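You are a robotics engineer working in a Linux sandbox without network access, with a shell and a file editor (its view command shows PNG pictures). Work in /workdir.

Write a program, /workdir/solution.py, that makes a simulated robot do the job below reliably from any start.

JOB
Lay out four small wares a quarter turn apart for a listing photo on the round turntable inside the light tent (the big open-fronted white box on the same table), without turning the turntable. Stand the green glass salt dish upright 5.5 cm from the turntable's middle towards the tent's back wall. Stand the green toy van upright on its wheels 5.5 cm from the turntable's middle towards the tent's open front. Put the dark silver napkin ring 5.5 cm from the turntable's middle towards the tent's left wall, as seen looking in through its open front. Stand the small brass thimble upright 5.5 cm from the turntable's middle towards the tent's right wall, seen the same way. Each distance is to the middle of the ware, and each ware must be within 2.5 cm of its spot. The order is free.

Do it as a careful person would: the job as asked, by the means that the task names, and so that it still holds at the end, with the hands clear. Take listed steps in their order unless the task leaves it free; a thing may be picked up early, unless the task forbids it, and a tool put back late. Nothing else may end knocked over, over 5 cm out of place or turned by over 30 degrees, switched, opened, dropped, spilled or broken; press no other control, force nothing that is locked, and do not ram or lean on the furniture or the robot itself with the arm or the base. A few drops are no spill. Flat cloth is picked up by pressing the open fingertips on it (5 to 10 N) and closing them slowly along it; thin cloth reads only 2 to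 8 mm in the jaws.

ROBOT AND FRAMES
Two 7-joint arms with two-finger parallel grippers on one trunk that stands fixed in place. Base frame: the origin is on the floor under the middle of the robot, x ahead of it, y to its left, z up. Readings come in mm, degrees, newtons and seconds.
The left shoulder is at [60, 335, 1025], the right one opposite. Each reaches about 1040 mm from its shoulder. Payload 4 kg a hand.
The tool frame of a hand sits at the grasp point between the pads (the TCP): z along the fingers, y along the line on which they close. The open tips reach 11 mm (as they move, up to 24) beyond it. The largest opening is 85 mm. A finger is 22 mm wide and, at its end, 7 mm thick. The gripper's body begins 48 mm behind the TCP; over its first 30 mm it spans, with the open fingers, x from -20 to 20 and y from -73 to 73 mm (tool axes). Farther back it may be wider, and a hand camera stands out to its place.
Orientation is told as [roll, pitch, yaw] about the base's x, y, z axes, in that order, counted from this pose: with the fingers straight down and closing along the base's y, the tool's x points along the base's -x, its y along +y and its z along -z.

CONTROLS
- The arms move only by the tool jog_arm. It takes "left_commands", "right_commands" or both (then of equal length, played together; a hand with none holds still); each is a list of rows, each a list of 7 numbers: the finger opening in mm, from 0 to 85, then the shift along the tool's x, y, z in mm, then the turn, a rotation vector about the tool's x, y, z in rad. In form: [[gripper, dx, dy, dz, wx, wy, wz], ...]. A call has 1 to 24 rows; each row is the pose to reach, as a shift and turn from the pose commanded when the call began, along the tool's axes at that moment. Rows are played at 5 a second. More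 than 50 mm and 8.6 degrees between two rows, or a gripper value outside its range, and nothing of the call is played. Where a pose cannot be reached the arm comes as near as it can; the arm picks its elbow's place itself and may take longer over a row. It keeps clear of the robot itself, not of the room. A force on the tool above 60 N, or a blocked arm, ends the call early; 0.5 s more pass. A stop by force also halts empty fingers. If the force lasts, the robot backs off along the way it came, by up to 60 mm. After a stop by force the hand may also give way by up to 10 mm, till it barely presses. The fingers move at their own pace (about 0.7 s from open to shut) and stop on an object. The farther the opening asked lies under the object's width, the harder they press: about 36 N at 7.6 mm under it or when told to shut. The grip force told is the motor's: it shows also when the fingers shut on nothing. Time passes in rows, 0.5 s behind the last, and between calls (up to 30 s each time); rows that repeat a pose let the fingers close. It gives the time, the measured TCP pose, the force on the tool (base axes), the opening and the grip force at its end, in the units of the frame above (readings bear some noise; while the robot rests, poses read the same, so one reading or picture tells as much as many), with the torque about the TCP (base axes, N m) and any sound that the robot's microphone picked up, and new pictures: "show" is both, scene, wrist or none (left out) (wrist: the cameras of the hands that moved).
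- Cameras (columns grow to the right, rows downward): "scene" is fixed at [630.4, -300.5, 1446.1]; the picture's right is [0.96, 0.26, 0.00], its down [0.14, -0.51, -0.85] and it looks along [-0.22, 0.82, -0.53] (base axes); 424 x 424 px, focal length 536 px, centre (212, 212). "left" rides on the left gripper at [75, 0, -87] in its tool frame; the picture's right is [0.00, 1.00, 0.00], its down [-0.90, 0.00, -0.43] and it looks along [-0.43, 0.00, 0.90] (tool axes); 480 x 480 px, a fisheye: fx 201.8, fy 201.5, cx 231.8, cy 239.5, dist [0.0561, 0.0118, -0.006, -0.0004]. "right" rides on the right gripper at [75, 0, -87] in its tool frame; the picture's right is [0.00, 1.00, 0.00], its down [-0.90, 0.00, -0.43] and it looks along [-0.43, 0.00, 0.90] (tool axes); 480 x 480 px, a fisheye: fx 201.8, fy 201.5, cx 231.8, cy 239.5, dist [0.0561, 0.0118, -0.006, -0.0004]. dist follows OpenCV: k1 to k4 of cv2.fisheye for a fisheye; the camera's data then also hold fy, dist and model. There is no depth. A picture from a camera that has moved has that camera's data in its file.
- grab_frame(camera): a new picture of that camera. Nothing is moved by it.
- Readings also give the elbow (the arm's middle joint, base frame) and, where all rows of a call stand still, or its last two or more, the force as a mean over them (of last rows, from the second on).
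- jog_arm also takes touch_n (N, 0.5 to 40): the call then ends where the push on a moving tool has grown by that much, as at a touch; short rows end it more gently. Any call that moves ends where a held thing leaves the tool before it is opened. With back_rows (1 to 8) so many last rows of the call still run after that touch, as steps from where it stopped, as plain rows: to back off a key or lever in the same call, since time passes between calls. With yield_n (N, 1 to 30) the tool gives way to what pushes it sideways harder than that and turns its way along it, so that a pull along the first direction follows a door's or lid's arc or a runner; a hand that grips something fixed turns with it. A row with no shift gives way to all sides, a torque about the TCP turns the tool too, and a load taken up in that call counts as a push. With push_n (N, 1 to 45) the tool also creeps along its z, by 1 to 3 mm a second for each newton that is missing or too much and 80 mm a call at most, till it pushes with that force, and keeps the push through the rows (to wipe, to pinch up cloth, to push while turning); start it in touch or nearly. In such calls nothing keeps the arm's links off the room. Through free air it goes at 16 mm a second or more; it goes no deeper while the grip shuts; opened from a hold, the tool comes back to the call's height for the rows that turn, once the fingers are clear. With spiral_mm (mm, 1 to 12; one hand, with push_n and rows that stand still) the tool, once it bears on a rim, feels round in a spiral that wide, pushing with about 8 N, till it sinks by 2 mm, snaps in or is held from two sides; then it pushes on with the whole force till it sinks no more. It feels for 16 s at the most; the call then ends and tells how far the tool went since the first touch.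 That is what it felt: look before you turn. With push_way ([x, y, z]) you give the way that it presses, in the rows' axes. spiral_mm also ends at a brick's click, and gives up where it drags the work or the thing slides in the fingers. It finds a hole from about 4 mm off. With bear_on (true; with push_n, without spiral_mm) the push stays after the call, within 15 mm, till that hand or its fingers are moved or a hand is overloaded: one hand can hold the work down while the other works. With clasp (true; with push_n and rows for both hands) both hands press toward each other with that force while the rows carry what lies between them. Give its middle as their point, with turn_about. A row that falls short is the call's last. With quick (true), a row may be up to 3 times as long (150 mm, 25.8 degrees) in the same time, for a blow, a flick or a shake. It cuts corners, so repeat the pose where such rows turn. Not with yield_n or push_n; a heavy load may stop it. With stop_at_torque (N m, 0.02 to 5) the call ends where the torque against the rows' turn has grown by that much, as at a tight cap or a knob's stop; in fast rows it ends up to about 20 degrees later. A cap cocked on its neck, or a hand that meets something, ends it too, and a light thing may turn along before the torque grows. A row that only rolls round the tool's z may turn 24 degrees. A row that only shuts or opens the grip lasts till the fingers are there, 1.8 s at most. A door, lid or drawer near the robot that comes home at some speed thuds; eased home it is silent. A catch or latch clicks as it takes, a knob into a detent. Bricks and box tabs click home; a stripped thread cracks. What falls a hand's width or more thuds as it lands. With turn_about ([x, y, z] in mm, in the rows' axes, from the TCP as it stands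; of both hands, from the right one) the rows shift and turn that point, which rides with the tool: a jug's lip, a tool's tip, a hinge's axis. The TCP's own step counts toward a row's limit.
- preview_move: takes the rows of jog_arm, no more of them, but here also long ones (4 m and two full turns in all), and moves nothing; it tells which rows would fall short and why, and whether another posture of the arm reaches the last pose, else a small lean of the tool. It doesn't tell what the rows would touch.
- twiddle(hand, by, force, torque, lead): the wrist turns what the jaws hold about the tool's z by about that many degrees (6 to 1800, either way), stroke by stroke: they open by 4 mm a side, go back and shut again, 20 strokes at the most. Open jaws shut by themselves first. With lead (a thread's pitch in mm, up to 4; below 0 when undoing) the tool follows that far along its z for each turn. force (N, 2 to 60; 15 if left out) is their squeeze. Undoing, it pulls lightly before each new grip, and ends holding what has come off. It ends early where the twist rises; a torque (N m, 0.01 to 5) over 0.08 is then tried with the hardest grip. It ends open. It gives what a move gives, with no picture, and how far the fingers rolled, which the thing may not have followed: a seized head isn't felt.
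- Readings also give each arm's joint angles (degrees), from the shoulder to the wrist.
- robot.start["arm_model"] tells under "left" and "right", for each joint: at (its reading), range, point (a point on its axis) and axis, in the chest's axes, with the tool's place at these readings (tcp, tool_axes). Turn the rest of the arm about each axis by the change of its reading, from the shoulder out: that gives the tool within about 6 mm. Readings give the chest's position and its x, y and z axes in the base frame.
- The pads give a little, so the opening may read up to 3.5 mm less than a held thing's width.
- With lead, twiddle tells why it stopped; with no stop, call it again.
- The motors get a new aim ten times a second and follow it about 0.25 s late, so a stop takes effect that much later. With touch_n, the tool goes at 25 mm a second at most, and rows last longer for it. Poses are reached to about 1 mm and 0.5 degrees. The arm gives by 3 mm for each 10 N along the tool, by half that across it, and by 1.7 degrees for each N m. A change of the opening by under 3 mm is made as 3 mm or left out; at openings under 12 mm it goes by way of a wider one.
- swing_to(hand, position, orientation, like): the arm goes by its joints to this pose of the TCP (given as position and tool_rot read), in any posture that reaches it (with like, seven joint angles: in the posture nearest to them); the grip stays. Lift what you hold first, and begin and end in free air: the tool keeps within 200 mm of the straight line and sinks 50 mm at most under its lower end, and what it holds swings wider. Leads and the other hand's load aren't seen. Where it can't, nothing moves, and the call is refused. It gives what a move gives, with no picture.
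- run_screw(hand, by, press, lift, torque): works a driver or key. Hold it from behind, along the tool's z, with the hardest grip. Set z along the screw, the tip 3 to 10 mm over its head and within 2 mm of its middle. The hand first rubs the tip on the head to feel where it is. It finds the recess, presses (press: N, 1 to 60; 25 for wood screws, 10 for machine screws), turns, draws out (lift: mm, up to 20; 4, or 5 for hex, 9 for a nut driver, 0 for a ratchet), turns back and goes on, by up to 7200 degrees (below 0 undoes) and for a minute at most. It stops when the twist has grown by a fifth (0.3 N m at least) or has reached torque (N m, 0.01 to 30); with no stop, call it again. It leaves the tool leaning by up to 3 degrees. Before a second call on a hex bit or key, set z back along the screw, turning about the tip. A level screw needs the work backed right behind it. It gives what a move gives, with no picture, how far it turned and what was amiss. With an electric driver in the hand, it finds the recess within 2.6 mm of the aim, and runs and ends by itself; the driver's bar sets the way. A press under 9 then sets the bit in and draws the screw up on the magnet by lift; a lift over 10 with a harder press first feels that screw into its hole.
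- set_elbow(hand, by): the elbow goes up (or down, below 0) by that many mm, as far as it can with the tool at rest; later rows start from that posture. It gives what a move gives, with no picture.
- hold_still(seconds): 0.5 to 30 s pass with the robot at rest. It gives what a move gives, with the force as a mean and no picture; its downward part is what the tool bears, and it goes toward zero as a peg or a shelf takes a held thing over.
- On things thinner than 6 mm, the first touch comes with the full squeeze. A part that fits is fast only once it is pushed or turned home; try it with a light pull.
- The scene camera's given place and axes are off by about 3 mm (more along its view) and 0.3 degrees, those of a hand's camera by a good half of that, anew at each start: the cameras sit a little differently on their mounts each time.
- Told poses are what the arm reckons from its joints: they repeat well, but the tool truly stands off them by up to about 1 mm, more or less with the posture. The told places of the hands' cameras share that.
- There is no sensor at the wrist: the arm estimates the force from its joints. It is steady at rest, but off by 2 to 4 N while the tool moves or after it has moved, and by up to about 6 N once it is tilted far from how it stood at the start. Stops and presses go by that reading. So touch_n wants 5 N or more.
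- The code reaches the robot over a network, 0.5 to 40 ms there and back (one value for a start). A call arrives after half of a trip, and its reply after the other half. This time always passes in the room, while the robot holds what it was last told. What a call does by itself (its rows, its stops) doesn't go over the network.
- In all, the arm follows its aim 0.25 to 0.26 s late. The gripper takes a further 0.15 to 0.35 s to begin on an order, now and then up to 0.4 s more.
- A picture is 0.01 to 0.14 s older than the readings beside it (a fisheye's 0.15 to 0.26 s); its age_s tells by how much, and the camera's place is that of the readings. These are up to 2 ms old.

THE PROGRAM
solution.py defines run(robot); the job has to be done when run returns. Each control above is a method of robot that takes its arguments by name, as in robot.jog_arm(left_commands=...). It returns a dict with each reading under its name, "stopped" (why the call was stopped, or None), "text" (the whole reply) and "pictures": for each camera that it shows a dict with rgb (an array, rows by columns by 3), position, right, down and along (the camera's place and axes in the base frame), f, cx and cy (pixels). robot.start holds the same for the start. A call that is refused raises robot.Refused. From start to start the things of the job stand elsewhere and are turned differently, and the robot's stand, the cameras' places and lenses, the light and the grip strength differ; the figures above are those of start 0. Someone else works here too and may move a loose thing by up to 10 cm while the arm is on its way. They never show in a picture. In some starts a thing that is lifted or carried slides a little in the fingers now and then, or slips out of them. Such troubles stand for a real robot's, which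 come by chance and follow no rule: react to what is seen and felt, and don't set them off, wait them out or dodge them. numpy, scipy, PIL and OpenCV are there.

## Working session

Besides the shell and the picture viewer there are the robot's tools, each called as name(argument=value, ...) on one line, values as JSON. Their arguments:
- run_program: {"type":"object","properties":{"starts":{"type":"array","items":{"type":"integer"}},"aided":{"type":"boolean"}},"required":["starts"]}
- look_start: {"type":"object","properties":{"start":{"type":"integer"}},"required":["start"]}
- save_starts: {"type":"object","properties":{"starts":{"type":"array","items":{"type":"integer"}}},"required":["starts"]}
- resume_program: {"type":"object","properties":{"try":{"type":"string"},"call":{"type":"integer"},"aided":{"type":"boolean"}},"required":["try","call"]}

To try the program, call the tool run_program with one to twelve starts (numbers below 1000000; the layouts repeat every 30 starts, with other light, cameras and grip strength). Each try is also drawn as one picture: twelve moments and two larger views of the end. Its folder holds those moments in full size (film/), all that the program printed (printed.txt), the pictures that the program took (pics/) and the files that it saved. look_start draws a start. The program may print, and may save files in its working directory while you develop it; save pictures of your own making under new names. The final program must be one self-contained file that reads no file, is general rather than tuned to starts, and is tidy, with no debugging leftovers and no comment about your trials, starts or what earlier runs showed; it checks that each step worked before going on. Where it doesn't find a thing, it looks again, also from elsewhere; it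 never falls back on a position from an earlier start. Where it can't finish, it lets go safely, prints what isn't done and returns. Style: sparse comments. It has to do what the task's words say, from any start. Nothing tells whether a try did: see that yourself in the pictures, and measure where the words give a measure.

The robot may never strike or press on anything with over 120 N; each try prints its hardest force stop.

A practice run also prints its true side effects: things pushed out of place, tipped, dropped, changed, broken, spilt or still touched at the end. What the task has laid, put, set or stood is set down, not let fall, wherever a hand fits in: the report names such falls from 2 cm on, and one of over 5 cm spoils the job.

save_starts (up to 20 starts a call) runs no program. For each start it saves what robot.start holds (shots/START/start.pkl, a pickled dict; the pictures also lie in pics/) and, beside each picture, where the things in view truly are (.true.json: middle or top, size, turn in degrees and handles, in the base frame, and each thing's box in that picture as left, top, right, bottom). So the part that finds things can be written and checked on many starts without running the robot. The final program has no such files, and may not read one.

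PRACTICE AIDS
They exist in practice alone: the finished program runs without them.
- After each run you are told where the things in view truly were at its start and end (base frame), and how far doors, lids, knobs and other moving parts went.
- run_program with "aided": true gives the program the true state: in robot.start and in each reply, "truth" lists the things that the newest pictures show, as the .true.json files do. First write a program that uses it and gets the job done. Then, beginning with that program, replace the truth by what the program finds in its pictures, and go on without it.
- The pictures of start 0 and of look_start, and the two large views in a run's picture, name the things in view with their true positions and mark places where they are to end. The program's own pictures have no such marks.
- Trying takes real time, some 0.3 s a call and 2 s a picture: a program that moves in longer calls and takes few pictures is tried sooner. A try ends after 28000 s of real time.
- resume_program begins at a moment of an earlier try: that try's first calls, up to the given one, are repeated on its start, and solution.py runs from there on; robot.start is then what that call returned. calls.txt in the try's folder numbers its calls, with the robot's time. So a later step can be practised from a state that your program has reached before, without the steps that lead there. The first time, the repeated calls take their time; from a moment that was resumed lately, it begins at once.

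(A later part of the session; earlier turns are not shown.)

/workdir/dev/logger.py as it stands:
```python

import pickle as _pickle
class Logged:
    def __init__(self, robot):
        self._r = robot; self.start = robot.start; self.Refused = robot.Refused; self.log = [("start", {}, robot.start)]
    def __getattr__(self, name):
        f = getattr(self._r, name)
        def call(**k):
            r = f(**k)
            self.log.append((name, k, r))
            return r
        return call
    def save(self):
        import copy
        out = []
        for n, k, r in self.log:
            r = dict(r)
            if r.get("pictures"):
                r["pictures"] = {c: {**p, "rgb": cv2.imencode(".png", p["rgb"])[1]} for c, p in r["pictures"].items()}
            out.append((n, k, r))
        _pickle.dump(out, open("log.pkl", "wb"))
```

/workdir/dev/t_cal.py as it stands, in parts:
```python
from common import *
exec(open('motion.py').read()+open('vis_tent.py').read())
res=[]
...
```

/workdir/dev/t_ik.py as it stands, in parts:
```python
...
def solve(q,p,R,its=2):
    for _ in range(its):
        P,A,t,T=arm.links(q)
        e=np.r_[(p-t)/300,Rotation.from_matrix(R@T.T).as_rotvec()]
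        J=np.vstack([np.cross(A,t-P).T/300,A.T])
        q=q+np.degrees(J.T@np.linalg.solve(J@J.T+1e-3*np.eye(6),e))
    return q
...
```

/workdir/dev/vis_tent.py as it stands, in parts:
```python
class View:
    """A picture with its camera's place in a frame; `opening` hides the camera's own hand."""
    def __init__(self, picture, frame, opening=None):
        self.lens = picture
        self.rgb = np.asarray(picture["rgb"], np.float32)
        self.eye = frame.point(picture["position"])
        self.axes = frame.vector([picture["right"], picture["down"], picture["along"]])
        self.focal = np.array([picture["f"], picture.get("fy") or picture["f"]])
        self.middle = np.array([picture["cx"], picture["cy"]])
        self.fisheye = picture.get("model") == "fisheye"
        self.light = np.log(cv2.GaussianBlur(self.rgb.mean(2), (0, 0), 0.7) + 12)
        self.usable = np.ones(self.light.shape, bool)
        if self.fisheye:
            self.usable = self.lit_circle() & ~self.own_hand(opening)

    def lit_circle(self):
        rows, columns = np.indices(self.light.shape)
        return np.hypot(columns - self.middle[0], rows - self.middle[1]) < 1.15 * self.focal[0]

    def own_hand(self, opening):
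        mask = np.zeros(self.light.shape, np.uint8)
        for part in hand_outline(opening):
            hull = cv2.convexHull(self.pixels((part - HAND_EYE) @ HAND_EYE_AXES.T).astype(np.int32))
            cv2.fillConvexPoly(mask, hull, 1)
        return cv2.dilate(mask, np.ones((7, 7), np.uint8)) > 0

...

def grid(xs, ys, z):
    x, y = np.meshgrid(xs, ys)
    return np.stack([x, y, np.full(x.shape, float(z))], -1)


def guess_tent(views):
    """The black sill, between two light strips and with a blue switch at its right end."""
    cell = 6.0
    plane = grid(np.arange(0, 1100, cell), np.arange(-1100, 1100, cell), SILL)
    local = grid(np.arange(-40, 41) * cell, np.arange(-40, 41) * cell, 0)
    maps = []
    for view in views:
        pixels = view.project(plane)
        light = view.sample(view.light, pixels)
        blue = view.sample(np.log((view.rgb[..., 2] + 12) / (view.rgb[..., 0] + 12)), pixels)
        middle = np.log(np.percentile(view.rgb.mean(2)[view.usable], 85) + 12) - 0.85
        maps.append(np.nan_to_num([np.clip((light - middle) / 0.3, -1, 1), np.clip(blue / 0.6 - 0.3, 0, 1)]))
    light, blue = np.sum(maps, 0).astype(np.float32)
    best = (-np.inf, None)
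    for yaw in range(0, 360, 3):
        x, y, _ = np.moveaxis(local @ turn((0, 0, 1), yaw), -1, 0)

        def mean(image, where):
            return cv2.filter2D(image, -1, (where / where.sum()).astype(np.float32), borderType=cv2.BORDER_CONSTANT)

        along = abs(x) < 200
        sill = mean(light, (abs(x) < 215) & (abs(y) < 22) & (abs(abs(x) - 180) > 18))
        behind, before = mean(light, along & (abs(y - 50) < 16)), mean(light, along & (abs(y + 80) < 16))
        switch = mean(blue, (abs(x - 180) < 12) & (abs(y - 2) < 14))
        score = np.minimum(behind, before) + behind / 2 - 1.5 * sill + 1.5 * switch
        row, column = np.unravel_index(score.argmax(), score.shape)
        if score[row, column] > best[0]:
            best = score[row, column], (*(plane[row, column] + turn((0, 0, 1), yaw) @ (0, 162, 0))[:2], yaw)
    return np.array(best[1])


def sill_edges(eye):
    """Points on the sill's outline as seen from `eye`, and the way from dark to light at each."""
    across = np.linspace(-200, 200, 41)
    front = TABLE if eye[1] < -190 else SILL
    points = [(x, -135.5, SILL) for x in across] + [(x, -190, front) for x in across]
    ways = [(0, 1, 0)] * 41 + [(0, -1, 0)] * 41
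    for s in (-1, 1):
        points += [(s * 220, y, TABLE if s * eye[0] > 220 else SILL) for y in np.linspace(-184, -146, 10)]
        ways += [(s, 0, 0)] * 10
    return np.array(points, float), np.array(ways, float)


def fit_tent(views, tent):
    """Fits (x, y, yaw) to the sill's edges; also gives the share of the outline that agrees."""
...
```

View /workdir/dev/m.png

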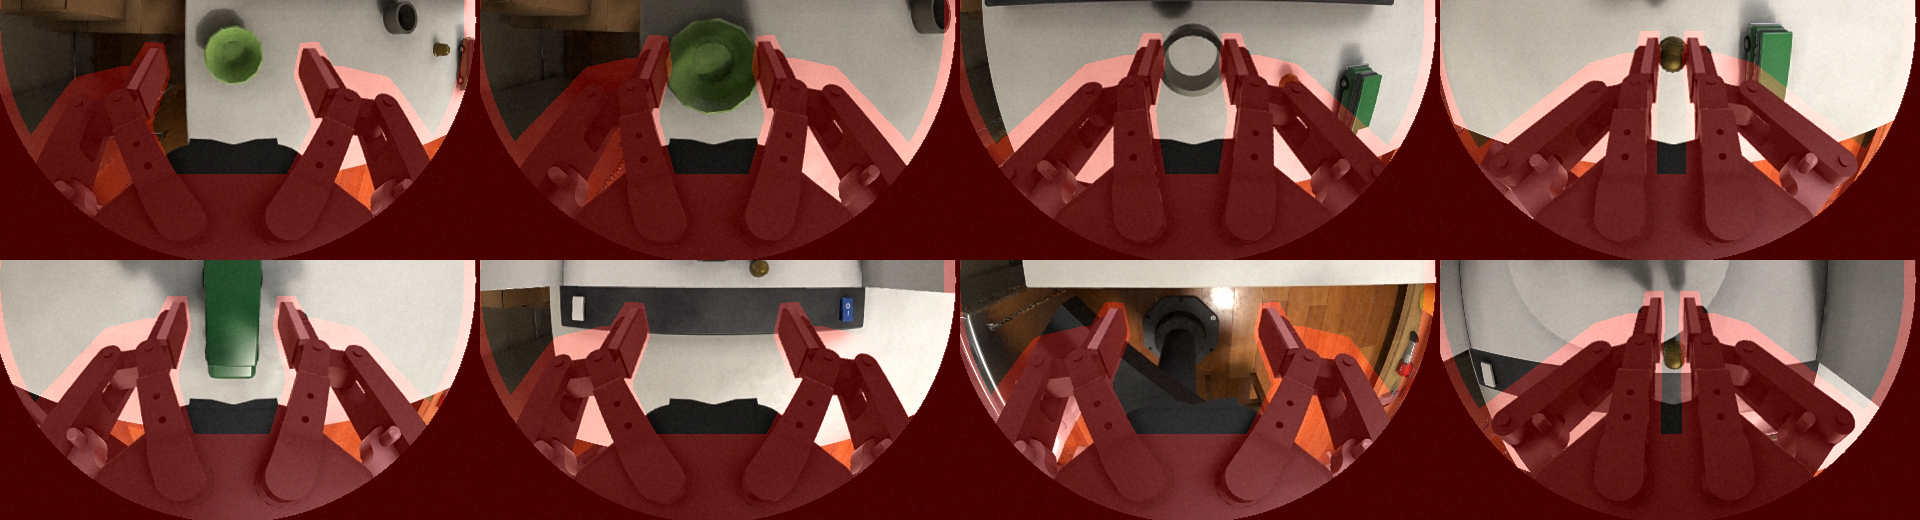

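```bash
cd /workdir/dev; cat > p0_geo.py <<'E'
"""Lays out four wares a quarter turn apart on the turntable of a light tent.

Work frame (mm): origin on the floor under the turntable's middle, x towards the tent's right wall,
y towards its back wall, z up. A pose of the hand is (x, y, z, heading, lean), angles in degrees.
"""
import cv2
import numpy as np
from scipy import ndimage, optimize
from scipy.spatial.transform import Rotation

TABLE, SILL, DECK = 800.0, 830.0, 852.0
DECK_RADIUS = 100.0
PORCH = -235.0
LOW_BOXES = np.array([
    [[-268, -435, 760], [1200, 200, TABLE]],
    [[-220, -190, TABLE], [220, 173, SILL]],
    [[-193, -177, SILL], [-167, -143, 841]],
    [[167, -177, SILL], [193, -143, 841]],
    [[310, -50, TABLE], [700, 150, 930]],
], float)
WALLS = np.array([
    [[-221, -134, SILL], [-209, 173, 1217]],
    [[209, -134, SILL], [221, 173, 1217]],
    [[-221, 160, SILL], [221, 173, 1217]],
    [[-221, -14, 1205], [221, 173, 1230]],
], float)
UP = np.array([0.0, 0.0, 1.0])
FINGERS_DOWN = np.diag([-1.0, 1.0, -1.0])
HAND_EYE = np.array([75.0, 0.0, -87.0])
HAND_EYE_AXES = np.array([[0, 1, 0], [-0.903, 0, -0.43], [-0.43, 0, 0.903]])


class Stuck(Exception):
    pass


def turn(axis, degrees):
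    x, y, z = axis
    k = np.array([[0, -z, y], [z, 0, -x], [-y, x, 0.0]])
    a = np.radians(degrees)
    return np.eye(3) + np.sin(a) * k + (1 - np.cos(a)) * k @ k


def wrap(degrees, period=360.0):
    return (degrees + period / 2) % period - period / 2


def bearing(vector):
    return np.degrees(np.arctan2(vector[1], vector[0]))


def box(xs, ys, zs):
    return np.array([(x, y, z) for x in xs for y in ys for z in zs], float)


def grid(xs, ys, z):
    x, y = np.meshgrid(xs, ys)
    return np.stack([x, y, np.full(x.shape, float(z))], -1)


def circle(radius, z, count=24):
    a = np.linspace(0, 2 * np.pi, count, endpoint=False)
    return np.c_[radius * np.cos(a), radius * np.sin(a), np.full(count, z)]


def outside(beyond):
    """Signed distance to a solid, from how far a point lies beyond each pair of its faces."""
    return np.linalg.norm(np.maximum(beyond, 0), axis=-1) + np.minimum(beyond.max(-1), 0)


def box_gap(points, boxes):
    points = points[..., None, :]
    return outside(np.maximum(boxes[:, 0] - points, points - boxes[:, 1])).min(-1)


def furniture_gap(points):
    deck = outside(np.stack([np.hypot(points[..., 0], points[..., 1]) - DECK_RADIUS, points[..., 2] - DECK], -1))
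    return np.minimum(box_gap(points, LOW_BOXES), deck)


def level(points):
    """Height of the surface under each point."""
    x, y = points[..., 0], points[..., 1]
    return np.select([np.hypot(x, y) < DECK_RADIUS, (abs(x) < 220) & (y > -190)], [DECK, SILL], TABLE)


class Frame:
    def __init__(self, x=0.0, y=0.0, yaw=0.0):
        self.origin = np.array([x, y, 0.0])
        self.axes = turn(UP, yaw)

    def point(self, base_point):
        return (np.asarray(base_point, float) - self.origin) @ self.axes

    def vector(self, base_vector):
        return np.asarray(base_vector, float) @ self.axes


def tool_axes(heading, lean):
    """The camera's side of the hand faces `heading`, and the fingers point that way by `lean`."""
    return turn(UP, heading + 180) @ turn((0, 1, 0), lean) @ FINGERS_DOWN


def finger_reach(opening):
    return np.sqrt(57.15 ** 2 - (opening / 2 - 4.9) ** 2) - 32.5


def hand_spheres(opening):
    """(x, y, z, radius) in the tool's frame."""
    tip, half = finger_reach(opening), opening / 2
    spheres = [(0, 0, -70, 26), (0, 0, -135, 44), (80, 0, -97, 24), (55, 0, -112, 18), (-42, 0, -98, 32)]
    spheres += [(0, 0, z, 44) for z in (-170, -205, -240, -275)] + [(0, 0, -310, 50)]
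    for s in (-1, 1):
        spheres += [(x, s * (half + 3.5), tip - z, 4) for x in (-7.5, 0, 7.5) for z in (3.5, 12, 20, 28)]
        spheres += [(x, s * (half + 9), tip - 38, 9) for x in (-6, 6)]
        spheres += [(x, s * (half + 20), tip - 48, 11) for x in (-7, 7)]
        spheres += [(0, s * (half / 2 + 38), tip / 2 - 60, 17), (0, s * (half / 5 + 50), -82, 19),
                    (0, s * 12, -100, 38), (62, s * 25, -155, 28)]
    return np.array(spheres, float)


def hand_outline(opening):
    """Convex pieces that cover the fingers in the hand's own picture."""
    tip, half = finger_reach(opening), opening / 2
    parts = []
    for s in (-1, 1):
        knuckle = box((-19, 19), (s * half, s * (half + 26)), (tip - 50, tip - 43))
        parts += [box((-11, 11), (s * half, s * (half + 8)), (tip - 38, tip)),
                  np.vstack([knuckle, box((-8, 8), (s * (half + 4), s * (half + 15)), (tip - 20,))]),
                  np.vstack([knuckle, box((-19, 19), (s * 6, s * 70), (-85,))])]
    return parts


def placed(spheres, poses):
    """The spheres' middles at each pose."""
    return np.array([spheres[:, :3] @ tool_axes(*pose[3:]).T + pose[:3] for pose in poses])


def raised(pose, by):
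    return pose + (0, 0, by, 0, 0)


def steps(start, stops, pace=40.0):
    poses = []
    for stop in stops:
        change = stop - start
        count = int(np.ceil(max(np.linalg.norm(change[:3]) / pace, np.linalg.norm(change[3:]) / 7.5) - 1e-6))
        poses += [start + change * i / count for i in range(1, count + 1)]
        start = stop
    return np.array(poses or [start])
E
cat > p1_arm.py <<'E'


class Arm:
    def __init__(self, robot, side, frame):
        self.robot, self.side, self.frame = robot, side, frame
        self.model = {key: np.array(value) for key, value in robot.start["arm_model"][side].items()}
        self.reply = robot.start
        self.opening = 85.0
        self.aim = self.measured()

    def read(self, name):
        return np.array(self.reply[f"{self.side}_{name}"], float)

    def measured(self):
        return self.read("position"), Rotation.from_euler("xyz", self.read("tool_rot"), True).as_matrix() @ FINGERS_DOWN

    def pose(self):
        axes = self.frame.axes.T @ self.aim[1]
        return np.array([*self.frame.point(self.aim[0]), bearing(axes[:, 1]) + 90, bearing((-axes[2, 2], axes[2, 0]))])

    def in_base(self, pose):
        return self.frame.origin + self.frame.axes @ pose[:3], self.frame.axes @ tool_axes(*pose[3:])

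    def rows(self, poses):
        point, axes = self.aim
        return [[float(self.opening), *((to - point) @ axes).tolist(),
                 *Rotation.from_matrix(axes.T @ to_axes).as_rotvec().tolist()]
                for to, to_axes in map(self.in_base, poses)]

    def move(self, poses, **options):
        """Plays the poses; False if the arm was stopped or fell short."""
        for part in np.array_split(poses, -(-len(poses) // 22)):
            self.reply = self.robot.jog_arm(**{f"{self.side}_commands": self.rows(part)}, show="none", **options)
            self.aim = self.in_base(part[-1])
            point, axes = self.measured()
            askew = Rotation.from_matrix(axes.T @ self.aim[1]).magnitude()
            if self.reply["stopped"] or np.linalg.norm(point - self.aim[0]) > 6 or askew > 0.05:
                self.aim = point, axes
                return False
        return True

    def go(self, *stops, pace=40.0, **options):
        start = self.pose()
        start[3] = stops[0][3] + wrap(start[3] - stops[0][3])
        return self.move(steps(start, stops, pace), **options)

    def set_fingers(self, opening):
        self.opening = float(np.clip(opening, 0, 85))
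        self.move(np.array([self.pose()] * 3))
        return float(self.read("gripper_width"))

    def links(self, joints):
        """Points on the joints' axes, those axes, and the tool's place and axes."""
        spin, shift = self.frame.axes.T, self.frame.point(self.reply["chest position"])
        points, axes = [], []
        for point, axis, change in zip(self.model["point"], self.model["axis"], joints - self.model["at"]):
            points.append(spin @ point + shift)
            axes.append(spin @ axis)
            step = turn(axis, change)
            shift = shift + spin @ (point - step @ point)
            spin = spin @ step
        return np.array(points), np.array(axes), spin @ self.model["tcp"] + shift, spin @ self.model["tool_axes"].T

    def limbs(self, joints):
        """Middles of spheres of 50 mm that cover the arm from the shoulder to the wrist."""
        points, axes, _, _ = self.links(joints)
        return np.vstack([np.linspace(points[1], points[3], 8), np.linspace(points[3], points[5], 8),
                          points[5] + np.outer((-28, 28), axes[5])])

    def follow(self, joints, poses):
        """The joint angles that the arm goes through along the poses, or None if it can't follow them."""
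        track = []
        for pose in poses:
            wanted = tool_axes(*pose[3:])
            for _ in range(8):
                points, axes, point, tool = self.links(joints)
                error = np.r_[(pose[:3] - point) / 300, Rotation.from_matrix(wanted @ tool.T).as_rotvec()]
                if np.linalg.norm(error) < 0.01:
                    break
                slope = np.vstack([np.cross(axes, point - points).T / 300, axes.T])
                joints = joints + np.degrees(slope.T @ np.linalg.solve(slope @ slope.T + 1e-3 * np.eye(6), error))
            else:
                return None
            if (joints < self.model["range"][:, 0] + 2).any() or (joints > self.model["range"][:, 1] - 2).any():
                return None
            track.append(joints)
        return np.array(track)
E
python3 - <<'E'
s=open('vis_tent.py').read()
a=s.index('def grid'); b=s.index('def guess_tent')
s=s[:a]+s[b:]
s=s.replace('-135.5','-131').replace('(x, -190, front)','(x, -189.5, front)').replace('s * 220, y','s * 219, y').replace('(0, 162, 0)','(0, 160, 0)').replace('turn((0, 0, 1), yaw)','turn(UP, yaw)')
s=s.replace('''    def lit_circle(self):
        rows, columns = np.indices(self.light.shape)
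        return np.hypot(columns - self.middle[0], rows - self.middle[1]) < 1.15 * self.focal[0]

    def own_hand(self, opening):
        mask = np.zeros(self.light.shape, np.uint8)
''','''    def blind(self, opening):
        rows, columns = (np.indices(self.light.shape) - self.middle[::-1, None, None]) / self.focal[0]
        mask = ((np.hypot(rows, columns) > 1.18) | (rows > 0.58)).astype(np.uint8)
''').replace("self.lit_circle() & ~self.own_hand(opening)","~self.blind(opening)").replace("np.ones((7, 7), np.uint8)","np.ones((5, 5), np.uint8)")
open('p2_tent.py','w').write(s)
E
cat > p3_ware.py <<'E'


class Ware:
    """A ware's shape about its own middle, how it is gripped, its spot, and where it was last seen."""

    def __init__(self, name, spot, hull, width, tip_height, leans, is_round=True):
        self.name, self.spot, self.hull = name, np.array(spot, float), hull
        self.width, self.tip_height, self.leans, self.is_round = width, tip_height, leans, is_round
        self.half = abs(hull).max(0)
        self.middle, self.axes = None, np.eye(3)

    def corners(self):
        return self.hull @ self.axes.T + self.middle

    def tilt(self):
        return np.degrees(np.arccos(np.clip(self.axes[2, 2], -1, 1)))

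    def gap(self, points):
        local = (points - self.middle) @ self.axes
        if not self.is_round:
            return outside(abs(local) - self.half)
        return outside(np.stack([np.hypot(local[..., 0], local[..., 1]), abs(local[..., 2])], -1) - self.half[1:])

    def miss(self):
        return np.inf if self.middle is None else np.linalg.norm(self.middle[:2] - self.spot)

    def in_place(self, within):
        return self.miss() < within and self.tilt() < 10


def make_wares():
    """From the back of the turntable to its front, so that the hand never reaches over a placed ware."""
    van = np.vstack([box((-46, -15, 15, 46), (-17, 17), (-11, 2)), box((-43, -12, 20), (-15, 15), (17,)),
                     box((-32, -24, 24, 32), (-18.5, 18.5), (-17,))])
    return [
        Ware("glass salt dish", (0, 55), np.vstack([circle(30, 14), circle(16, -14)]), 59, 0, (30, 35)),
        Ware("silver napkin ring", (-55, 0), np.vstack([circle(21, 12.5), circle(21, -12.5)]), 42, -4, (20, 15, 25, 30)),
        Ware("brass thimble", (55, 0), np.vstack([circle(11, -12), circle(8.5, 6), circle(4, 12)]), 20, -4.5,
             (20, 15, 25, 30)),
        Ware("toy van", (0, -55), van, 37, -8, (15, 20, 10, 5), is_round=False),
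    ]
E
cat > p5_plan.py <<'E'


class Planner:
    def __init__(self, arm, wares):
        self.arm, self.wares = arm, wares
        self.other_arm = np.zeros((1, 3))

    def low_gap(self, spheres, poses, but=None):
        points = placed(spheres, poses)
        gaps = [furniture_gap(points)] + [w.gap(points) for w in self.wares if w is not but and w.middle is not None]
        return (np.min(gaps, 0) - spheres[:, 3]).min(1)

    def tall_gap(self, points, radii):
        other_arm = np.linalg.norm(points[..., None, :] - self.other_arm, axis=-1).min(-1) - 90
        return (np.minimum(box_gap(points, WALLS), other_arm) - radii).min()

    def side_gap(self, spheres, pose, ware):
        """Room for the hand as it comes down to `pose`, leaving out the ware and what that stands on."""
        points = placed(spheres, [raised(pose, z) for z in (0, 8, 16, 30, 50, 80)])
        low = furniture_gap(points) - spheres[:, 3]
        floor = points[..., 2] - spheres[:, 3] - level(points)
        low = np.where((spheres[:, 3] < 5) & (low > floor - 0.01) & (floor > 1.5), np.inf, low)
        others = [(w.gap(points) - spheres[:, 3]).min() for w in self.wares if w is not ware and w.middle is not None]
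        return min(low.min(), self.tall_gap(points, spheres[:, 3]) - 4, *others)

    def track(self, joints, poses, spheres):
        """The arm's joint angles along the poses, or None if it can't get by."""
        if self.tall_gap(placed(spheres, poses), spheres[:, 3]) < 6:
            return None
        track = self.arm.follow(joints, poses)
        if track is None or self.tall_gap(np.array([self.arm.limbs(j) for j in track]), 50) < 10:
            return None
        return track

    def over_things(self, poses, spheres, held, room):
        """The poses, raised where the hand or its load would pass too near a low thing."""
        poses = poses.copy()
        near = np.arange(len(poses))
        for _ in range(40):
            near = near[self.low_gap(spheres, poses[near], held) < room]
            if not len(near):
                way = np.r_[0, np.cumsum(np.linalg.norm(np.diff(poses[:, :2], axis=0), axis=1) + 3)]
                heights = ndimage.maximum_filter1d(poses[:, 2], 3)
                poses[:, 2] = (heights - 0.8 * abs(way - way[:, None])).max(1)
                return poses
            poses[near, 2] += 4
        return None

    def route(self, joints, start, goal, spheres, held=None):
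        """Poses from start to goal, in and out of the tent by its front, and the joint angles at the end."""
        pace, room = (20.0, 14.0) if held else (40.0, 25.0)
        swing = wrap(goal[3] - start[3])
        for change in [swing] + [swing - 360 * np.sign(swing)] * (abs(swing) > 40):
            end = np.array([*goal[:3], start[3] + change, goal[4]])
            first, last = (np.array([p[0], min(p[1], PORCH), *p[2:]]) for p in (start, end))
            hub = [np.array([40, -330, max(start[2], end[2]), *p[3:]]) for p in (start, end)]
            ways = [[first, last], [first, np.r_[last[:3], first[3:]], last], [first, np.r_[first[:3], last[3:]], last],
                    [first, *hub, last]]
            if np.linalg.norm(end[:2] - start[:2]) < 130 or min(start[1], end[1]) > PORCH > -999 and max(abs(start[0]), abs(end[0])) < 200:
                ways.insert(0, [])
            for via in ways:
                poses = self.over_things(np.vstack([start, steps(start, via + [end], pace)]), spheres, held, room)
                if poses is None:
                    continue
                poses = steps(start, list(poses), pace + 5)
                track = self.track(joints, poses, spheres)
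                if track is not None:
                    return poses, track[-1]
        return None

    def reach_cost(self, pose):
        shoulder = self.arm.links(self.arm.model["at"])[0][1]
        reach = np.linalg.norm(pose[:3] - 310 * tool_axes(*pose[3:])[:, 2] - shoulder)
        return np.inf if not 262 < reach < 722 else max(340 - reach, reach - 680, 0) / 4

    def grips(self, ware):
        """Poses at which the jaws can take the upright ware."""
        headings = range(0, 360, 15) if ware.is_round else [bearing(ware.axes[:, 0]) + h for h in (0, 180)]
        for lean in ware.leans:
            for heading in headings:
                tip = ware.middle + UP * max(ware.tip_height, 3.5 + 11 * np.sin(np.radians(lean)) - ware.half[2])
                along = tool_axes(heading, lean)[:, 2]
                depth = (ware.half[2] - (tip - ware.middle)[2]) * (0.9 if ware.half[0] == 30 else 0.5)
                shift = along * (1, 1, 0) / -along[2] * depth
                yield np.array([*(tip + shift - along * finger_reach(ware.width)), heading, lean])

    def transfers(self, ware, spot):
        """(cost, opening, pose to take the ware at, pose to set it down at), the best first."""
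        options = []
        goal = np.array([*spot, level(np.array(spot)) + ware.half[2]])
        here = self.arm.pose()
        for take in self.grips(ware):
            cost = self.reach_cost(take) + abs(wrap(take[3] - 90)) / 15 + 2 * ware.leans.index(take[4])
            if np.linalg.norm(here[:2] - take[:2]) < 40:
                cost += min(3, np.linalg.norm(wrap(here[3:] - take[3:])))
            if not np.isfinite(cost):
                continue
            rooms = [(self.side_gap(hand_spheres(o), take, ware), o) for o in np.minimum(ware.width + np.array((24, 16, 11)), 85)]
            crowding, opening = min((max(12 - gap, 0) * 2 + 4 * i + 1000 * (gap < 1.5), o) for i, (gap, o) in enumerate(rooms))
            if crowding > 500:
                continue
            for heading in (90, 70, 110):
                put = np.array([*(goal + turn(UP, heading - take[3]) @ (take[:3] - ware.middle)), heading, take[4]])
                gap = self.side_gap(hand_spheres(min(ware.width + 14, 85)), put, ware)
                if gap > 1.5:
                    options.append((cost + crowding + max(8 - gap, 0) * 2 + abs(heading - 90) / 4 + self.reach_cost(put), opening, take, put))
        return sorted(options, key=lambda option: option[0])

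    def loaded(self, ware, take):
        """The hand's spheres, with the ware in its jaws."""
        load = (ware.corners() - take[:3]) @ tool_axes(*take[3:])
        return np.vstack([hand_spheres(ware.width), np.c_[load, np.zeros(len(load))]])

    def plan(self, ware, spot):
        for _, opening, take, put in self.transfers(ware, spot)[:30]:
            spheres = hand_spheres(opening)
            there = self.route(self.arm.read("joint angles"), self.arm.pose(), raised(take, 70), spheres)
            if there is None:
                continue
            down = self.track(there[1], steps(raised(take, 70), [take]), spheres)
            if down is None:
                continue
            carry = self.route(down[-1], take, put, self.loaded(ware, take), ware)
            if carry is not None and self.track(carry[1], [put, raised(put, 60)], spheres) is not None:
                return opening, take, put
        return None
E
cat > p6_job_aided.py <<'E'


class Job:
    def __init__(self, robot):
        self.robot = robot
        self.wares = make_wares()
        views = [View(p, Frame(), 85) for p in robot.start["pictures"].values()]
        self.tent, _ = fit_tent(views, guess_tent(views))
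        self.frame = Frame(*self.tent)
        sides = ("left", "right") if self.tent[1] > 0 else ("right", "left")
        self.arm, self.idle = (Arm(robot, side, self.frame) for side in sides)
        self.planner = Planner(self.arm, self.wares)

    def park(self):
        pose = self.idle.pose()
        if pose[0] > -200:
            away = self.frame.vector((-0.15, -np.sign(self.tent[1]), 0)) * 280
            self.idle.go(pose + (*away, 0, 0))
        joints = self.idle.read("joint angles")
        points, _, tcp, _ = self.idle.links(joints)
        self.planner.other_arm = np.vstack([self.idle.limbs(joints), np.linspace(points[5], tcp, 6)])

    def look(self, both=False):
        reply = self.robot.grab_frame(camera=self.arm.side)
        for t in reply["truth"]:
            for w in self.wares:
                if w.name == t["name"]:
                    w.middle, w.axes = self.frame.point(t["centre"]), turn(UP, t["yaw"] - self.tent[2])
                    w.middle[2] = level(w.middle) + w.half[2]
                    if t["tilt"] > 5:
                        print("TILTED", t)
                        raise Stuck("tilted")
        return View(reply["pictures"][self.arm.side], Frame(), self.arm.opening)

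    def travel(self, goal, opening):
        way = self.planner.route(self.arm.read("joint angles"), self.arm.pose(), np.array(goal, float), hand_spheres(max(opening, self.arm.opening)))
        if way is None:
            raise Stuck(f"no way to {goal}")
        self.arm.opening = opening
        ok = self.arm.move(way[0])
        if not ok:
            print("travel", self.arm.reply["text"])
        return ok

    def bring(self, ware):
        arm = self.arm
        for _ in range(4):
            plan = self.planner.plan(ware, ware.spot)
            if plan is None:
                raise Stuck(f"no plan for {ware.name}")
            opening, take, put = plan
            print(ware.name, opening, take.round(), put.round())
            before = ware.middle.copy()
            self.travel(raised(take, 70), opening)
            self.look()
            if np.linalg.norm(before - ware.middle) > 8:
                print("MOVED far", ware.name, before.round(), ware.middle.round())
                continue
            arm.go(raised(take, 35))
            self.look()
            if np.linalg.norm(before - ware.middle) > 8:
                print("MOVED near", ware.name, before.round(), ware.middle.round())
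                continue
            break
        if not arm.go(take, pace=5, touch_n=8):
            print("touch", arm.reply["text"])
        width = arm.set_fingers(ware.width - 12)
        self.robot.grab_frame(camera=arm.side)
        print(" grip", width, arm.read("grip_force"), arm.read("joint angles"))
        take[3] = arm.pose()[3]
        way = self.planner.route(arm.read("joint angles"), take, put, self.planner.loaded(ware, take), ware)
        ok = arm.move(way[0])
        self.robot.grab_frame(camera=arm.side)
        print(" carried", ok, len(way[0]), arm.read("gripper_width"), arm.reply["stopped"], arm.pose().round())
        if ok:
            arm.go(raised(put, 10), pace=8, touch_n=6) and arm.go(put, pace=1.5, touch_n=6)
            print(" down", arm.reply["stopped"], arm.read("contact_force"), (arm.frame.point(arm.read("position")) - put[:3]).round(1))
        arm.set_fingers(ware.width + 14)
        arm.go(raised(arm.pose(), 60), pace=20)
        self.look()
        print(" miss", ware.miss().round(1))

    def do(self):
        self.park()
        self.travel((50, -370, 1020, 90, 20), 85)
        view = self.look()
        self.tent, quality = fit_tent([view], self.tent)
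        self.frame.__init__(*self.tent)
        print(self.tent, quality)
        self.look()
        for _ in range(9):
            todo = [w for w in self.wares if not w.in_place(12)]
            if not todo:
                break
            self.bring(todo[0])
        self.travel((0, -130, 980, 90, 25), 85)
        self.look()
        self.travel((0, -300, 1020, 90, 30), 85)
        self.look()
        self.robot.grab_frame(camera="scene")


def run(robot):
    robot = Logged(robot)
    try:
        Job(robot).do()
    except Stuck as e:
        print("STUCK", e)
    finally:
        robot.save()
E
cat p0_geo.py p1_arm.py p2_tent.py p3_ware.py p5_plan.py logger.py p6_job_aided.py > ../solution.py
cat > t_plan.py <<'E'
from common import *
import time,sys
exec(open('/workdir/solution.py').read())
for i in range(30):
    s,T=load(i); tt=T['photo turntable top']; F=Frame(*tt['top'][:2],tt['yaw'])
    class Rb: start=s
    side='left' if tt['top'][1]>0 else 'right'
    arm=Arm(Rb,side,F); W=make_wares(); P=Planner(arm,W)
    for w in W: w.middle=F.point(T[w.name]['centre']); w.middle[2]=800+w.half[2]; w.axes=turn(UP,T[w.name]['yaw']-tt['yaw'])
    t=time.time()
    goal=np.array((50,-370,1020,90,20.))
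    r=P.route(arm.read('joint angles'),arm.pose(),goal,hand_spheres(85))
    if r is None: print(i,'no overview'); continue
    arm.aim=arm.in_base(goal); arm.reply=dict(s); arm.reply[side+'_joint angles']=r[1]
    o=f'{i} {len(r[0])}'
    for w in W:
        p=P.plan(w,w.spot)
        o+=f' {w.name[-4:]} '+('NONE' if p is None else f'{p[0]:.0f}/{p[1][3]:.0f}/{p[1][4]:.0f}/{p[2][3]:.0f}')
        w.middle=np.array([*w.spot,852+w.half[2]])
    print(o,round(time.time()-t,1))
E
python3 t_plan.py
```

```text
Traceback (most recent call last):
  File "/workdir/dev/t_plan.py", line 12, in <module>
    r=P.route(arm.read('joint angles'),arm.pose(),goal,hand_spheres(85))
  File "<string>", line 457, in route
TypeError: can't multiply sequence by non-int of type 'numpy.bool'
```

```bash
cd /workdir/dev; sed -i 's/\* (abs(swing) > 40):/* int(abs(swing) > 40):/' p5_plan.py; cat p0_geo.py p1_arm.py p2_tent.py p3_ware.py p5_plan.py logger.py p6_job_aided.py > ../solution.py; python3 t_plan.py
```

```text
0 19 dish 83/165/30/90 ring 66/105/20/90 mble 44/135/20/90  van 61/90/15/90 1.6
1 21 dish 83/30/30/90 ring 66/90/20/90 mble 44/90/20/90  van 61/90/15/90 1.5
2 19 dish 83/165/30/90 ring 66/135/20/90 mble 44/90/20/90  van 61/90/15/90 1.1
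3 23 dish 83/150/30/90 ring 66/150/20/90 mble 44/90/20/90  van 61/90/15/90 1.4
4 20 dish 83/180/30/90 ring 66/135/20/90 mble 44/90/20/90  van 61/90/15/90 1.2
5 20 dish 83/150/30/90 ring 66/150/20/90 mble 44/90/20/90  van 61/90/15/90 1.1
6 20 dish 83/120/30/90 ring 66/135/20/90 mble 44/90/20/90  van 61/90/15/90 1.5
7 19 dish 83/195/30/90 ring 66/90/20/90 mble 44/90/20/90  van 61/90/15/90 1.7
8 20 dish 83/135/30/90 ring 66/135/20/90 mble 44/90/20/90  van 61/90/15/90 1.0
9 19 dish 83/150/30/90 ring 66/90/20/90 mble 44/90/20/90  van 61/90/15/90 1.9
10 22 dish 83/195/30/90 ring 66/150/20/90 mble 44/90/20/90  van 61/90/15/90 1.7
11 19 dish 83/165/30/90 ring 66/90/20/90 mble 44/90/20/90  van 61/90/15/90 1.6
12 19 dish 83/165/30/90 ring 66/90/20/90 mble 44/90/20/90  van 61/90/15/90 2.0
13 19 dish 83/135/30/90 ring 66/135/20/90 mble 44/90/20/90  van 61/90/15/90 1.9
14 19 dish 83/165/30/90 ring 66/105/20/90 mble 44/90/20/90  van 61/90/15/90 1.1
15 19 dish 83/165/30/90 ring 66/90/20/90 mble 44/165/20/90  van 61/90/15/90 1.2
16 22 dish 83/165/30/90 ring 66/135/20/90 mble 44/90/20/90  van 61/90/15/90 1.1
17 19 dish 83/90/30/90 ring 66/90/20/90 mble 44/135/30/90  van 61/90/15/90 0.9
18 19 dish 83/180/30/90 ring 66/135/20/90 mble 44/90/20/90  van 61/90/15/90 1.5
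19 19 dish 83/180/30/90 ring 66/120/20/90 mble 44/90/20/90  van 61/90/15/90 2.1
20 19 dish 83/150/30/90 ring 66/90/20/90 mble 44/90/20/90  van 61/90/15/90 1.9
21 19 dish 83/180/30/90 ring 66/135/20/90 mble 44/90/20/90  van 61/90/15/90 1.9
22 19 dish 83/15/30/90 ring 66/90/20/90 mble 44/75/20/90  van 61/90/15/90 2.0
23 23 dish 83/150/30/90 ring 66/90/20/90 mble 44/90/20/90  van 61/90/15/90 1.7
24 19 dish 83/90/30/90 ring 66/30/20/90 mble 44/60/20/90  van 61/-90/15/90 1.7
25 21 dish 83/180/30/90 ring 66/120/20/90 mble 44/90/20/90  van 61/90/15/90 1.9
26 19 dish 83/165/30/90 ring 66/120/20/90 mble 44/90/20/90  van 61/90/15/90 2.1
27 19 dish 83/75/30/90 ring 66/90/20/90 mble 44/90/20/90  van 61/90/15/90 2.1
28 19 dish 83/165/30/90 ring 66/120/20/90 mble 44/120/20/90  van 61/90/15/90 1.7
29 21 dish 83/90/30/90 ring 66/45/20/90 mble 44/195/20/90  van 61/90/10/90 1.7
```

run_program(starts=[0,1,2,3,6,7,10,14,17,24,29,15], aided=true)

```text
start 0: the program ran to its end; ended at 119 s after 93 calls; force stops 0; side effects: salt dish was pushed out of place; picture: runs/005_start0/film.png
truly, at the start (base frame, mm): glass salt dish middle [344.0, 499.0, 814.0], turned -136.0 degrees; photo turntable top top [636.0, 608.0, 852.0], turned -45.0 degrees; silver napkin ring middle [450.0, 405.0, 812.0], turned -145.0 degrees; brass thimble middle [361.0, 286.0, 812.0], turned 0.0 degrees; toy van middle [504.0, 320.0, 817.0], turned -135.0 degrees; photo turntable middle [636.0, 608.0, 842.0], turned to -0.0 degrees (shut 0.0, open 180.0); tent light switch middle [396.0, 622.0, 836.0], turned to -7.0 degrees (shut -7.0, open 7.0); light tent middle [630.0, 602.0, 1015.0], turned -45.0 degrees; turntable switch middle [651.0, 368.0, 836.0], turned to -7.0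 degrees (shut -7.0, open 7.0)
truly, at the end (base frame, mm): glass salt dish middle [671.0, 648.0, 866.0], turned 153.0 degrees; photo turntable top top [636.0, 608.0, 852.0], turned -45.0 degrees; silver napkin ring middle [595.0, 650.0, 864.0], turned -166.0 degrees; brass thimble middle [673.0, 573.0, 864.0], turned -44.0 degrees; toy van middle [596.0, 574.0, 869.0], turned -135.0 degrees; photo turntable middle [636.0, 608.0, 842.0], turned to -0.2 degrees (shut 0.0, open 180.0); tent light switch middle [396.0, 622.0, 836.0], turned to -7.0 degrees (shut -7.0, open 7.0); turntable switch middle [651.0, 368.0, 836.0], turned to -7.0 degrees (shut -7.0, open 7.0); light tent middle [630.0, 602.0, 1015.0], turned -45.0 degrees; glass salt dish middle [671.0, 648.0, 879.0], turned 124.0 degrees
truly, parts that move: photo turntable turns from 0 (shut) to 180 (open) degrees: -0 at the start, -1.3 to -0 on the way, -0.2 at the end; tent light switch turns from -7 (shut) to 7 (open) degrees: -7 at the start, -7 to -7 on the way, -7 at the end; turntable switch turns from -7 (shut) to 7 (open) degrees: -7 at the start, -7 to -7 on the way, -7 at the end; ultraviolet box lid turns from 0 (shut) to 100 (open) degrees: -0 at the start, -0 to -0 on the way, -0 at the end; ultraviolet box power switch turns from -7 (shut) to 7 (open) degrees: -7 at the start, -7 to -7 on the way, -7 at the end
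[633.6170097  611.34860956 314.96685151] 0.8627450980392157
glass salt dish 83 [-123. -285.  831.  165.   30.] [  0.  53. 883.  90.  30.]
 grip 57.7 32.4 [   6.7   32.7   16.4  122.    29.    42.  -136.3]
 carried True 26 57.7 None [  0.  53. 899.  90.  30.]
 down None [-0.6 -1.6 -1.4] [-0.6  0.3 -0.1]
 miss 0.5
silver napkin ring 66 [  17. -280.  829.  105.   20.] [-55.  -5. 881.  90.  20.]
 grip 42.0 35.4 [  -0.3   27.2   -4.7  125.6   49.7   26.6 -108.4]
 carried True 18 41.5 None [-55.  -5. 897.  90.  20.]
 down None [-0.5 -1.5 -1.8] [-0.1  0.3  0.4]
 miss 0.4
brass thimble 44 [  41. -427.  830.  135.   20.] [ 55.  -5. 882.  90.  20.]
 grip 19.7 34.7 [  27.3   27.1    0.4  125.1   27.5   40.6 -139.9]
 carried False 23 8.4 stopped in row 12 (left hand): the held thing left the tool; the commanded pose is now the measured one [  56. -216.  882.   90.   20.]
 miss 211.4
glass salt dish 83 [ 385. -148.  831.   90.   30.] [  0.  53. 883.  90.  30.]
 grip 59.7 35.6 [ 15.2  63.2  -7.4  49.1  39.3  59.5 -81. ]
 carried True 41 58.3 None [  0.  53. 899.  90.  30.]
 down stopped in row 5 (left hand): the force on the tool changed by as much as was asked; the commanded pose now lies on the row's line, as far along as the tool got [ 0.  -1.5 -0.4] [ 0.1  0.3 13.3]
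 miss 2.3
brass thimble 44 [  55. -217.  830.   90.   20.] [ 55.  -5. 882.  90.  20.]
 grip 19.7 34.1 [ -8.1  31.   -7.6 116.7  45.7  24.3 -83.6]
 carried True 14 19.7 None [ 55.  -5. 898.  90.  20.]
 down None [-1.3 -2.5 -2.1] [-0.9 -0.5  0.2]
 miss 0.8
toy van 61 [ 115. -300.  831.   90.   15.] [  0. -58. 883.  90.  15.]
 grip 36.8 35.8 [ -2.6  31.3 -16.9 114.9  40.7  32.8 -90.2]
 carried True 18 36.8 None [ -0. -58. 899.  90.  15.]
 down None [-1.1 -2.3 -0.3] [-0.9 -0.9  0.5]
 miss 2.0

start 1: the program crashed; ended at 18 s after 11 calls; force stops 0; side effects: salt dish is still touched; picture: runs/005_start1/film.png
truly, at the start (base frame, mm): glass salt dish middle [334.0, 608.0, 814.0], turned 128.0 degrees; photo turntable top top [672.0, 643.0, 852.0], turned -45.0 degrees; silver napkin ring middle [516.0, 479.0, 812.0], turned 134.0 degrees; brass thimble middle [552.0, 375.0, 812.0], turned 56.0 degrees; toy van middle [592.0, 292.0, 817.0], turned -135.0 degrees; photo turntable middle [672.0, 643.0, 842.0], turned to -0.0 degrees (shut 0.0, open 180.0); tent light switch middle [432.0, 658.0, 836.0], turned to -7.0 degrees (shut -7.0, open 7.0); light tent middle [665.0, 637.0, 1015.0], turned -45.0 degrees; turntable switch middle [686.0, 403.0, 836.0], turned to -7.0 degrees (shut -7.0, open 7.0)
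truly, at the end (base frame, mm): glass salt dish middle [334.0, 609.0, 814.0], turned 128.0 degrees; silver napkin ring middle [516.0, 479.0, 812.0], turned 134.0 degrees; brass thimble middle [552.0, 375.0, 812.0], turned 56.0 degrees; toy van middle [592.0, 292.0, 817.0], turned -135.0 degrees; photo turntable middle [672.0, 643.0, 842.0], turned to -0.0 degrees (shut 0.0, open 180.0); tent light switch middle [432.0, 658.0, 836.0], turned to -7.0 degrees (shut -7.0, open 7.0); light tent middle [665.0, 637.0, 1015.0], turned -45.0 degrees; turntable switch middle [686.0, 403.0, 836.0], turned to -7.0 degrees (shut -7.0, open 7.0)
truly, parts that move: photo turntable turns from 0 (shut) to 180 (open) degrees: -0 at the start, -0 to -0 on the way, -0 at the end; tent light switch turns from -7 (shut) to 7 (open) degrees: -7 at the start, -7 to -7 on the way, -7 at the end; turntable switch turns from -7 (shut) to 7 (open) degrees: -7 at the start, -7 to -7 on the way, -7 at the end
[676.95187513 642.5725179  314.60016424] 0.9411764705882353
glass salt dish 83 [-218. -270.  831.   30.   30.] [ -0.  53. 883.  90.  30.]
 grip 58.8 32.8 [ 66.5 -48.4 118.  126.9  33.3  22.2  49.3]
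Traceback (most recent call last):
  File "solution.py", line 657, in run
    Job(robot).do()
    ~~~~~~~~~~~~~^^
  File "solution.py", line 646, in do
    self.bring(todo[0])
    ~~~~~~~~~~^^^^^^^^^
  File "solution.py", line 623, in bring
    ok = arm.move(way[0])
                  ~~~^^^
TypeError: 'NoneType' object is not subscriptable

start 2: the program ran to its end; ended at 94 s after 67 calls; force stops 0; side effects: none; picture: runs/005_start2/film.png
truly, at the start (base frame, mm): glass salt dish middle [343.0, 497.0, 814.0], turned -134.0 degrees; photo turntable top top [672.0, 643.0, 852.0], turned -45.0 degrees; silver napkin ring middle [382.0, 393.0, 812.0], turned 45.0 degrees; brass thimble middle [765.0, 231.0, 812.0], turned -154.0 degrees; toy van middle [536.0, 375.0, 817.0], turned -135.0 degrees; photo turntable middle [672.0, 643.0, 842.0], turned to -0.0 degrees (shut 0.0, open 180.0); tent light switch middle [432.0, 658.0, 836.0], turned to -7.0 degrees (shut -7.0, open 7.0); light tent middle [665.0, 637.0, 1015.0], turned -45.0 degrees; turntable switch middle [686.0, 403.0, 836.0], turned to -7.0 degrees (shut -7.0, open 7.0)
truly, at the end (base frame, mm): glass salt dish middle [712.0, 685.0, 866.0], turned 151.0 degrees; photo turntable top top [672.0, 643.0, 852.0], turned -45.0 degrees; silver napkin ring middle [635.0, 685.0, 864.0], turned 0.0 degrees; brass thimble middle [713.0, 607.0, 864.0], turned -154.0 degrees; toy van middle [635.0, 607.0, 869.0], turned -135.0 degrees; photo turntable middle [672.0, 643.0, 842.0], turned to 0.0 degrees (shut 0.0, open 180.0); tent light switch middle [432.0, 658.0, 836.0], turned to -7.0 degrees (shut -7.0, open 7.0); turntable switch middle [686.0, 403.0, 836.0], turned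 to -7.0 degrees (shut -7.0, open 7.0); light tent middle [665.0, 637.0, 1015.0], turned -45.0 degrees
truly, parts that move: photo turntable turns from 0 (shut) to 180 (open) degrees: -0 at the start, -0.3 to 0.1 on the way, 0 at the end; tent light switch turns from -7 (shut) to 7 (open) degrees: -7 at the start, -7 to -7 on the way, -7 at the end; turntable switch turns from -7 (shut) to 7 (open) degrees: -7 at the start, -7 to -7 on the way, -7 at the end; ultraviolet box power switch turns from -7 (shut) to 7 (open) degrees: -7 at the start, -7 to -7 on the way, -7 at the end; ultraviolet box lid turns from 0 (shut) to 100 (open) degrees: -0 at the start, -0 to -0 on the way, -0 at the end
[673.34584378 646.27278998 315.08601609] 0.9411764705882353
glass salt dish 83 [-126. -340.  831.  165.   30.] [  0.  53. 883.  90.  30.]
 grip 57.1 35.8 [  22.2   36.5   38.1  122.5   11.4   37.7 -117.8]
 carried True 26 57.1 None [ -0.  53. 899.  90.  30.]
 down None [-3.  -0.4 -2.6] [-0.5  0.1  0.3]
 miss 0.9
silver napkin ring 66 [ -24. -388.  829.  135.   20.] [-55.  -5. 881.  90.  20.]
 grip 42.0 41.6 [  16.    26.4   10.1  127.4   29.4   32.9 -122.9]
 carried True 22 42.0 None [-55.  -5. 897.  90.  20.]
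 down None [-1.2 -1.1  0.1] [0.1 0.3 1.8]
 miss 0.6
brass thimble 44 [ 358. -235.  830.   90.   20.] [ 55.  -5. 882.  90.  20.]
 grip 19.6 41.8 [ 11.1  59.6 -11.9  53.2  31.8  61.2 -75.6]
 carried True 30 19.6 None [ 55.  -5. 898.  90.  20.]
 down None [-2.8 -1.1  0.7] [ 0.4 -0.3  0.7]
 miss 0.8
toy van 61 [  94. -292.  831.   90.   15.] [  0. -58. 883.  90.  15.]
 grip 36.8 41.5 [ -7.7  33.6 -13.4 109.5  35.8  32.6 -77.7]
 carried True 17 36.8 None [  0. -58. 899.  90.  15.]
 down None [-2.8  0.4 -0.1] [-0.1 -0.  -0.2]
 miss 0.6

start 3: the program ran to its end; ended at 93 s after 69 calls; force stops 0; side effects: none; picture: runs/005_start3/film.png
truly, at the start (base frame, mm): glass salt dish middle [364.0, 527.0, 814.0], turned -44.0 degrees; photo turntable top top [636.0, 608.0, 852.0], turned -45.0 degrees; silver napkin ring middle [350.0, 334.0, 812.0], turned 135.0 degrees; brass thimble middle [489.0, 172.0, 812.0], turned 73.0 degrees; toy van middle [507.0, 320.0, 817.0], turned -135.0 degrees; photo turntable middle [636.0, 608.0, 842.0], turned to -0.0 degrees (shut 0.0, open 180.0); light tent middle [630.0, 602.0, 1015.0], turned -45.0 degrees; tent light switch middle [396.0, 622.0, 836.0], turned to -7.0 degrees (shut -7.0, open 7.0); turntable switch middle [651.0, 368.0, 836.0], turned to -7.0 degrees (shut -7.0, open 7.0)
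truly, at the end (base frame, mm): glass salt dish middle [681.0, 644.0, 866.0], turned -106.0 degrees; photo turntable top top [636.0, 608.0, 852.0], turned -44.0 degrees; silver napkin ring middle [604.0, 645.0, 864.0], turned 77.0 degrees; brass thimble middle [682.0, 566.0, 864.0], turned 74.0 degrees; toy van middle [604.0, 568.0, 869.0], turned -135.0 degrees; photo turntable middle [636.0, 608.0, 842.0], turned to 0.7 degrees (shut 0.0, open 180.0); turntable switch middle [651.0, 368.0, 836.0], turned to -7.0 degrees (shut -7.0, open 7.0); tent light switch middle [396.0, 622.0, 836.0], turned to -7.0 degrees (shut -7.0, open 7.0); light tent middle [630.0, 602.0, 1015.0], turned -45.0 degrees
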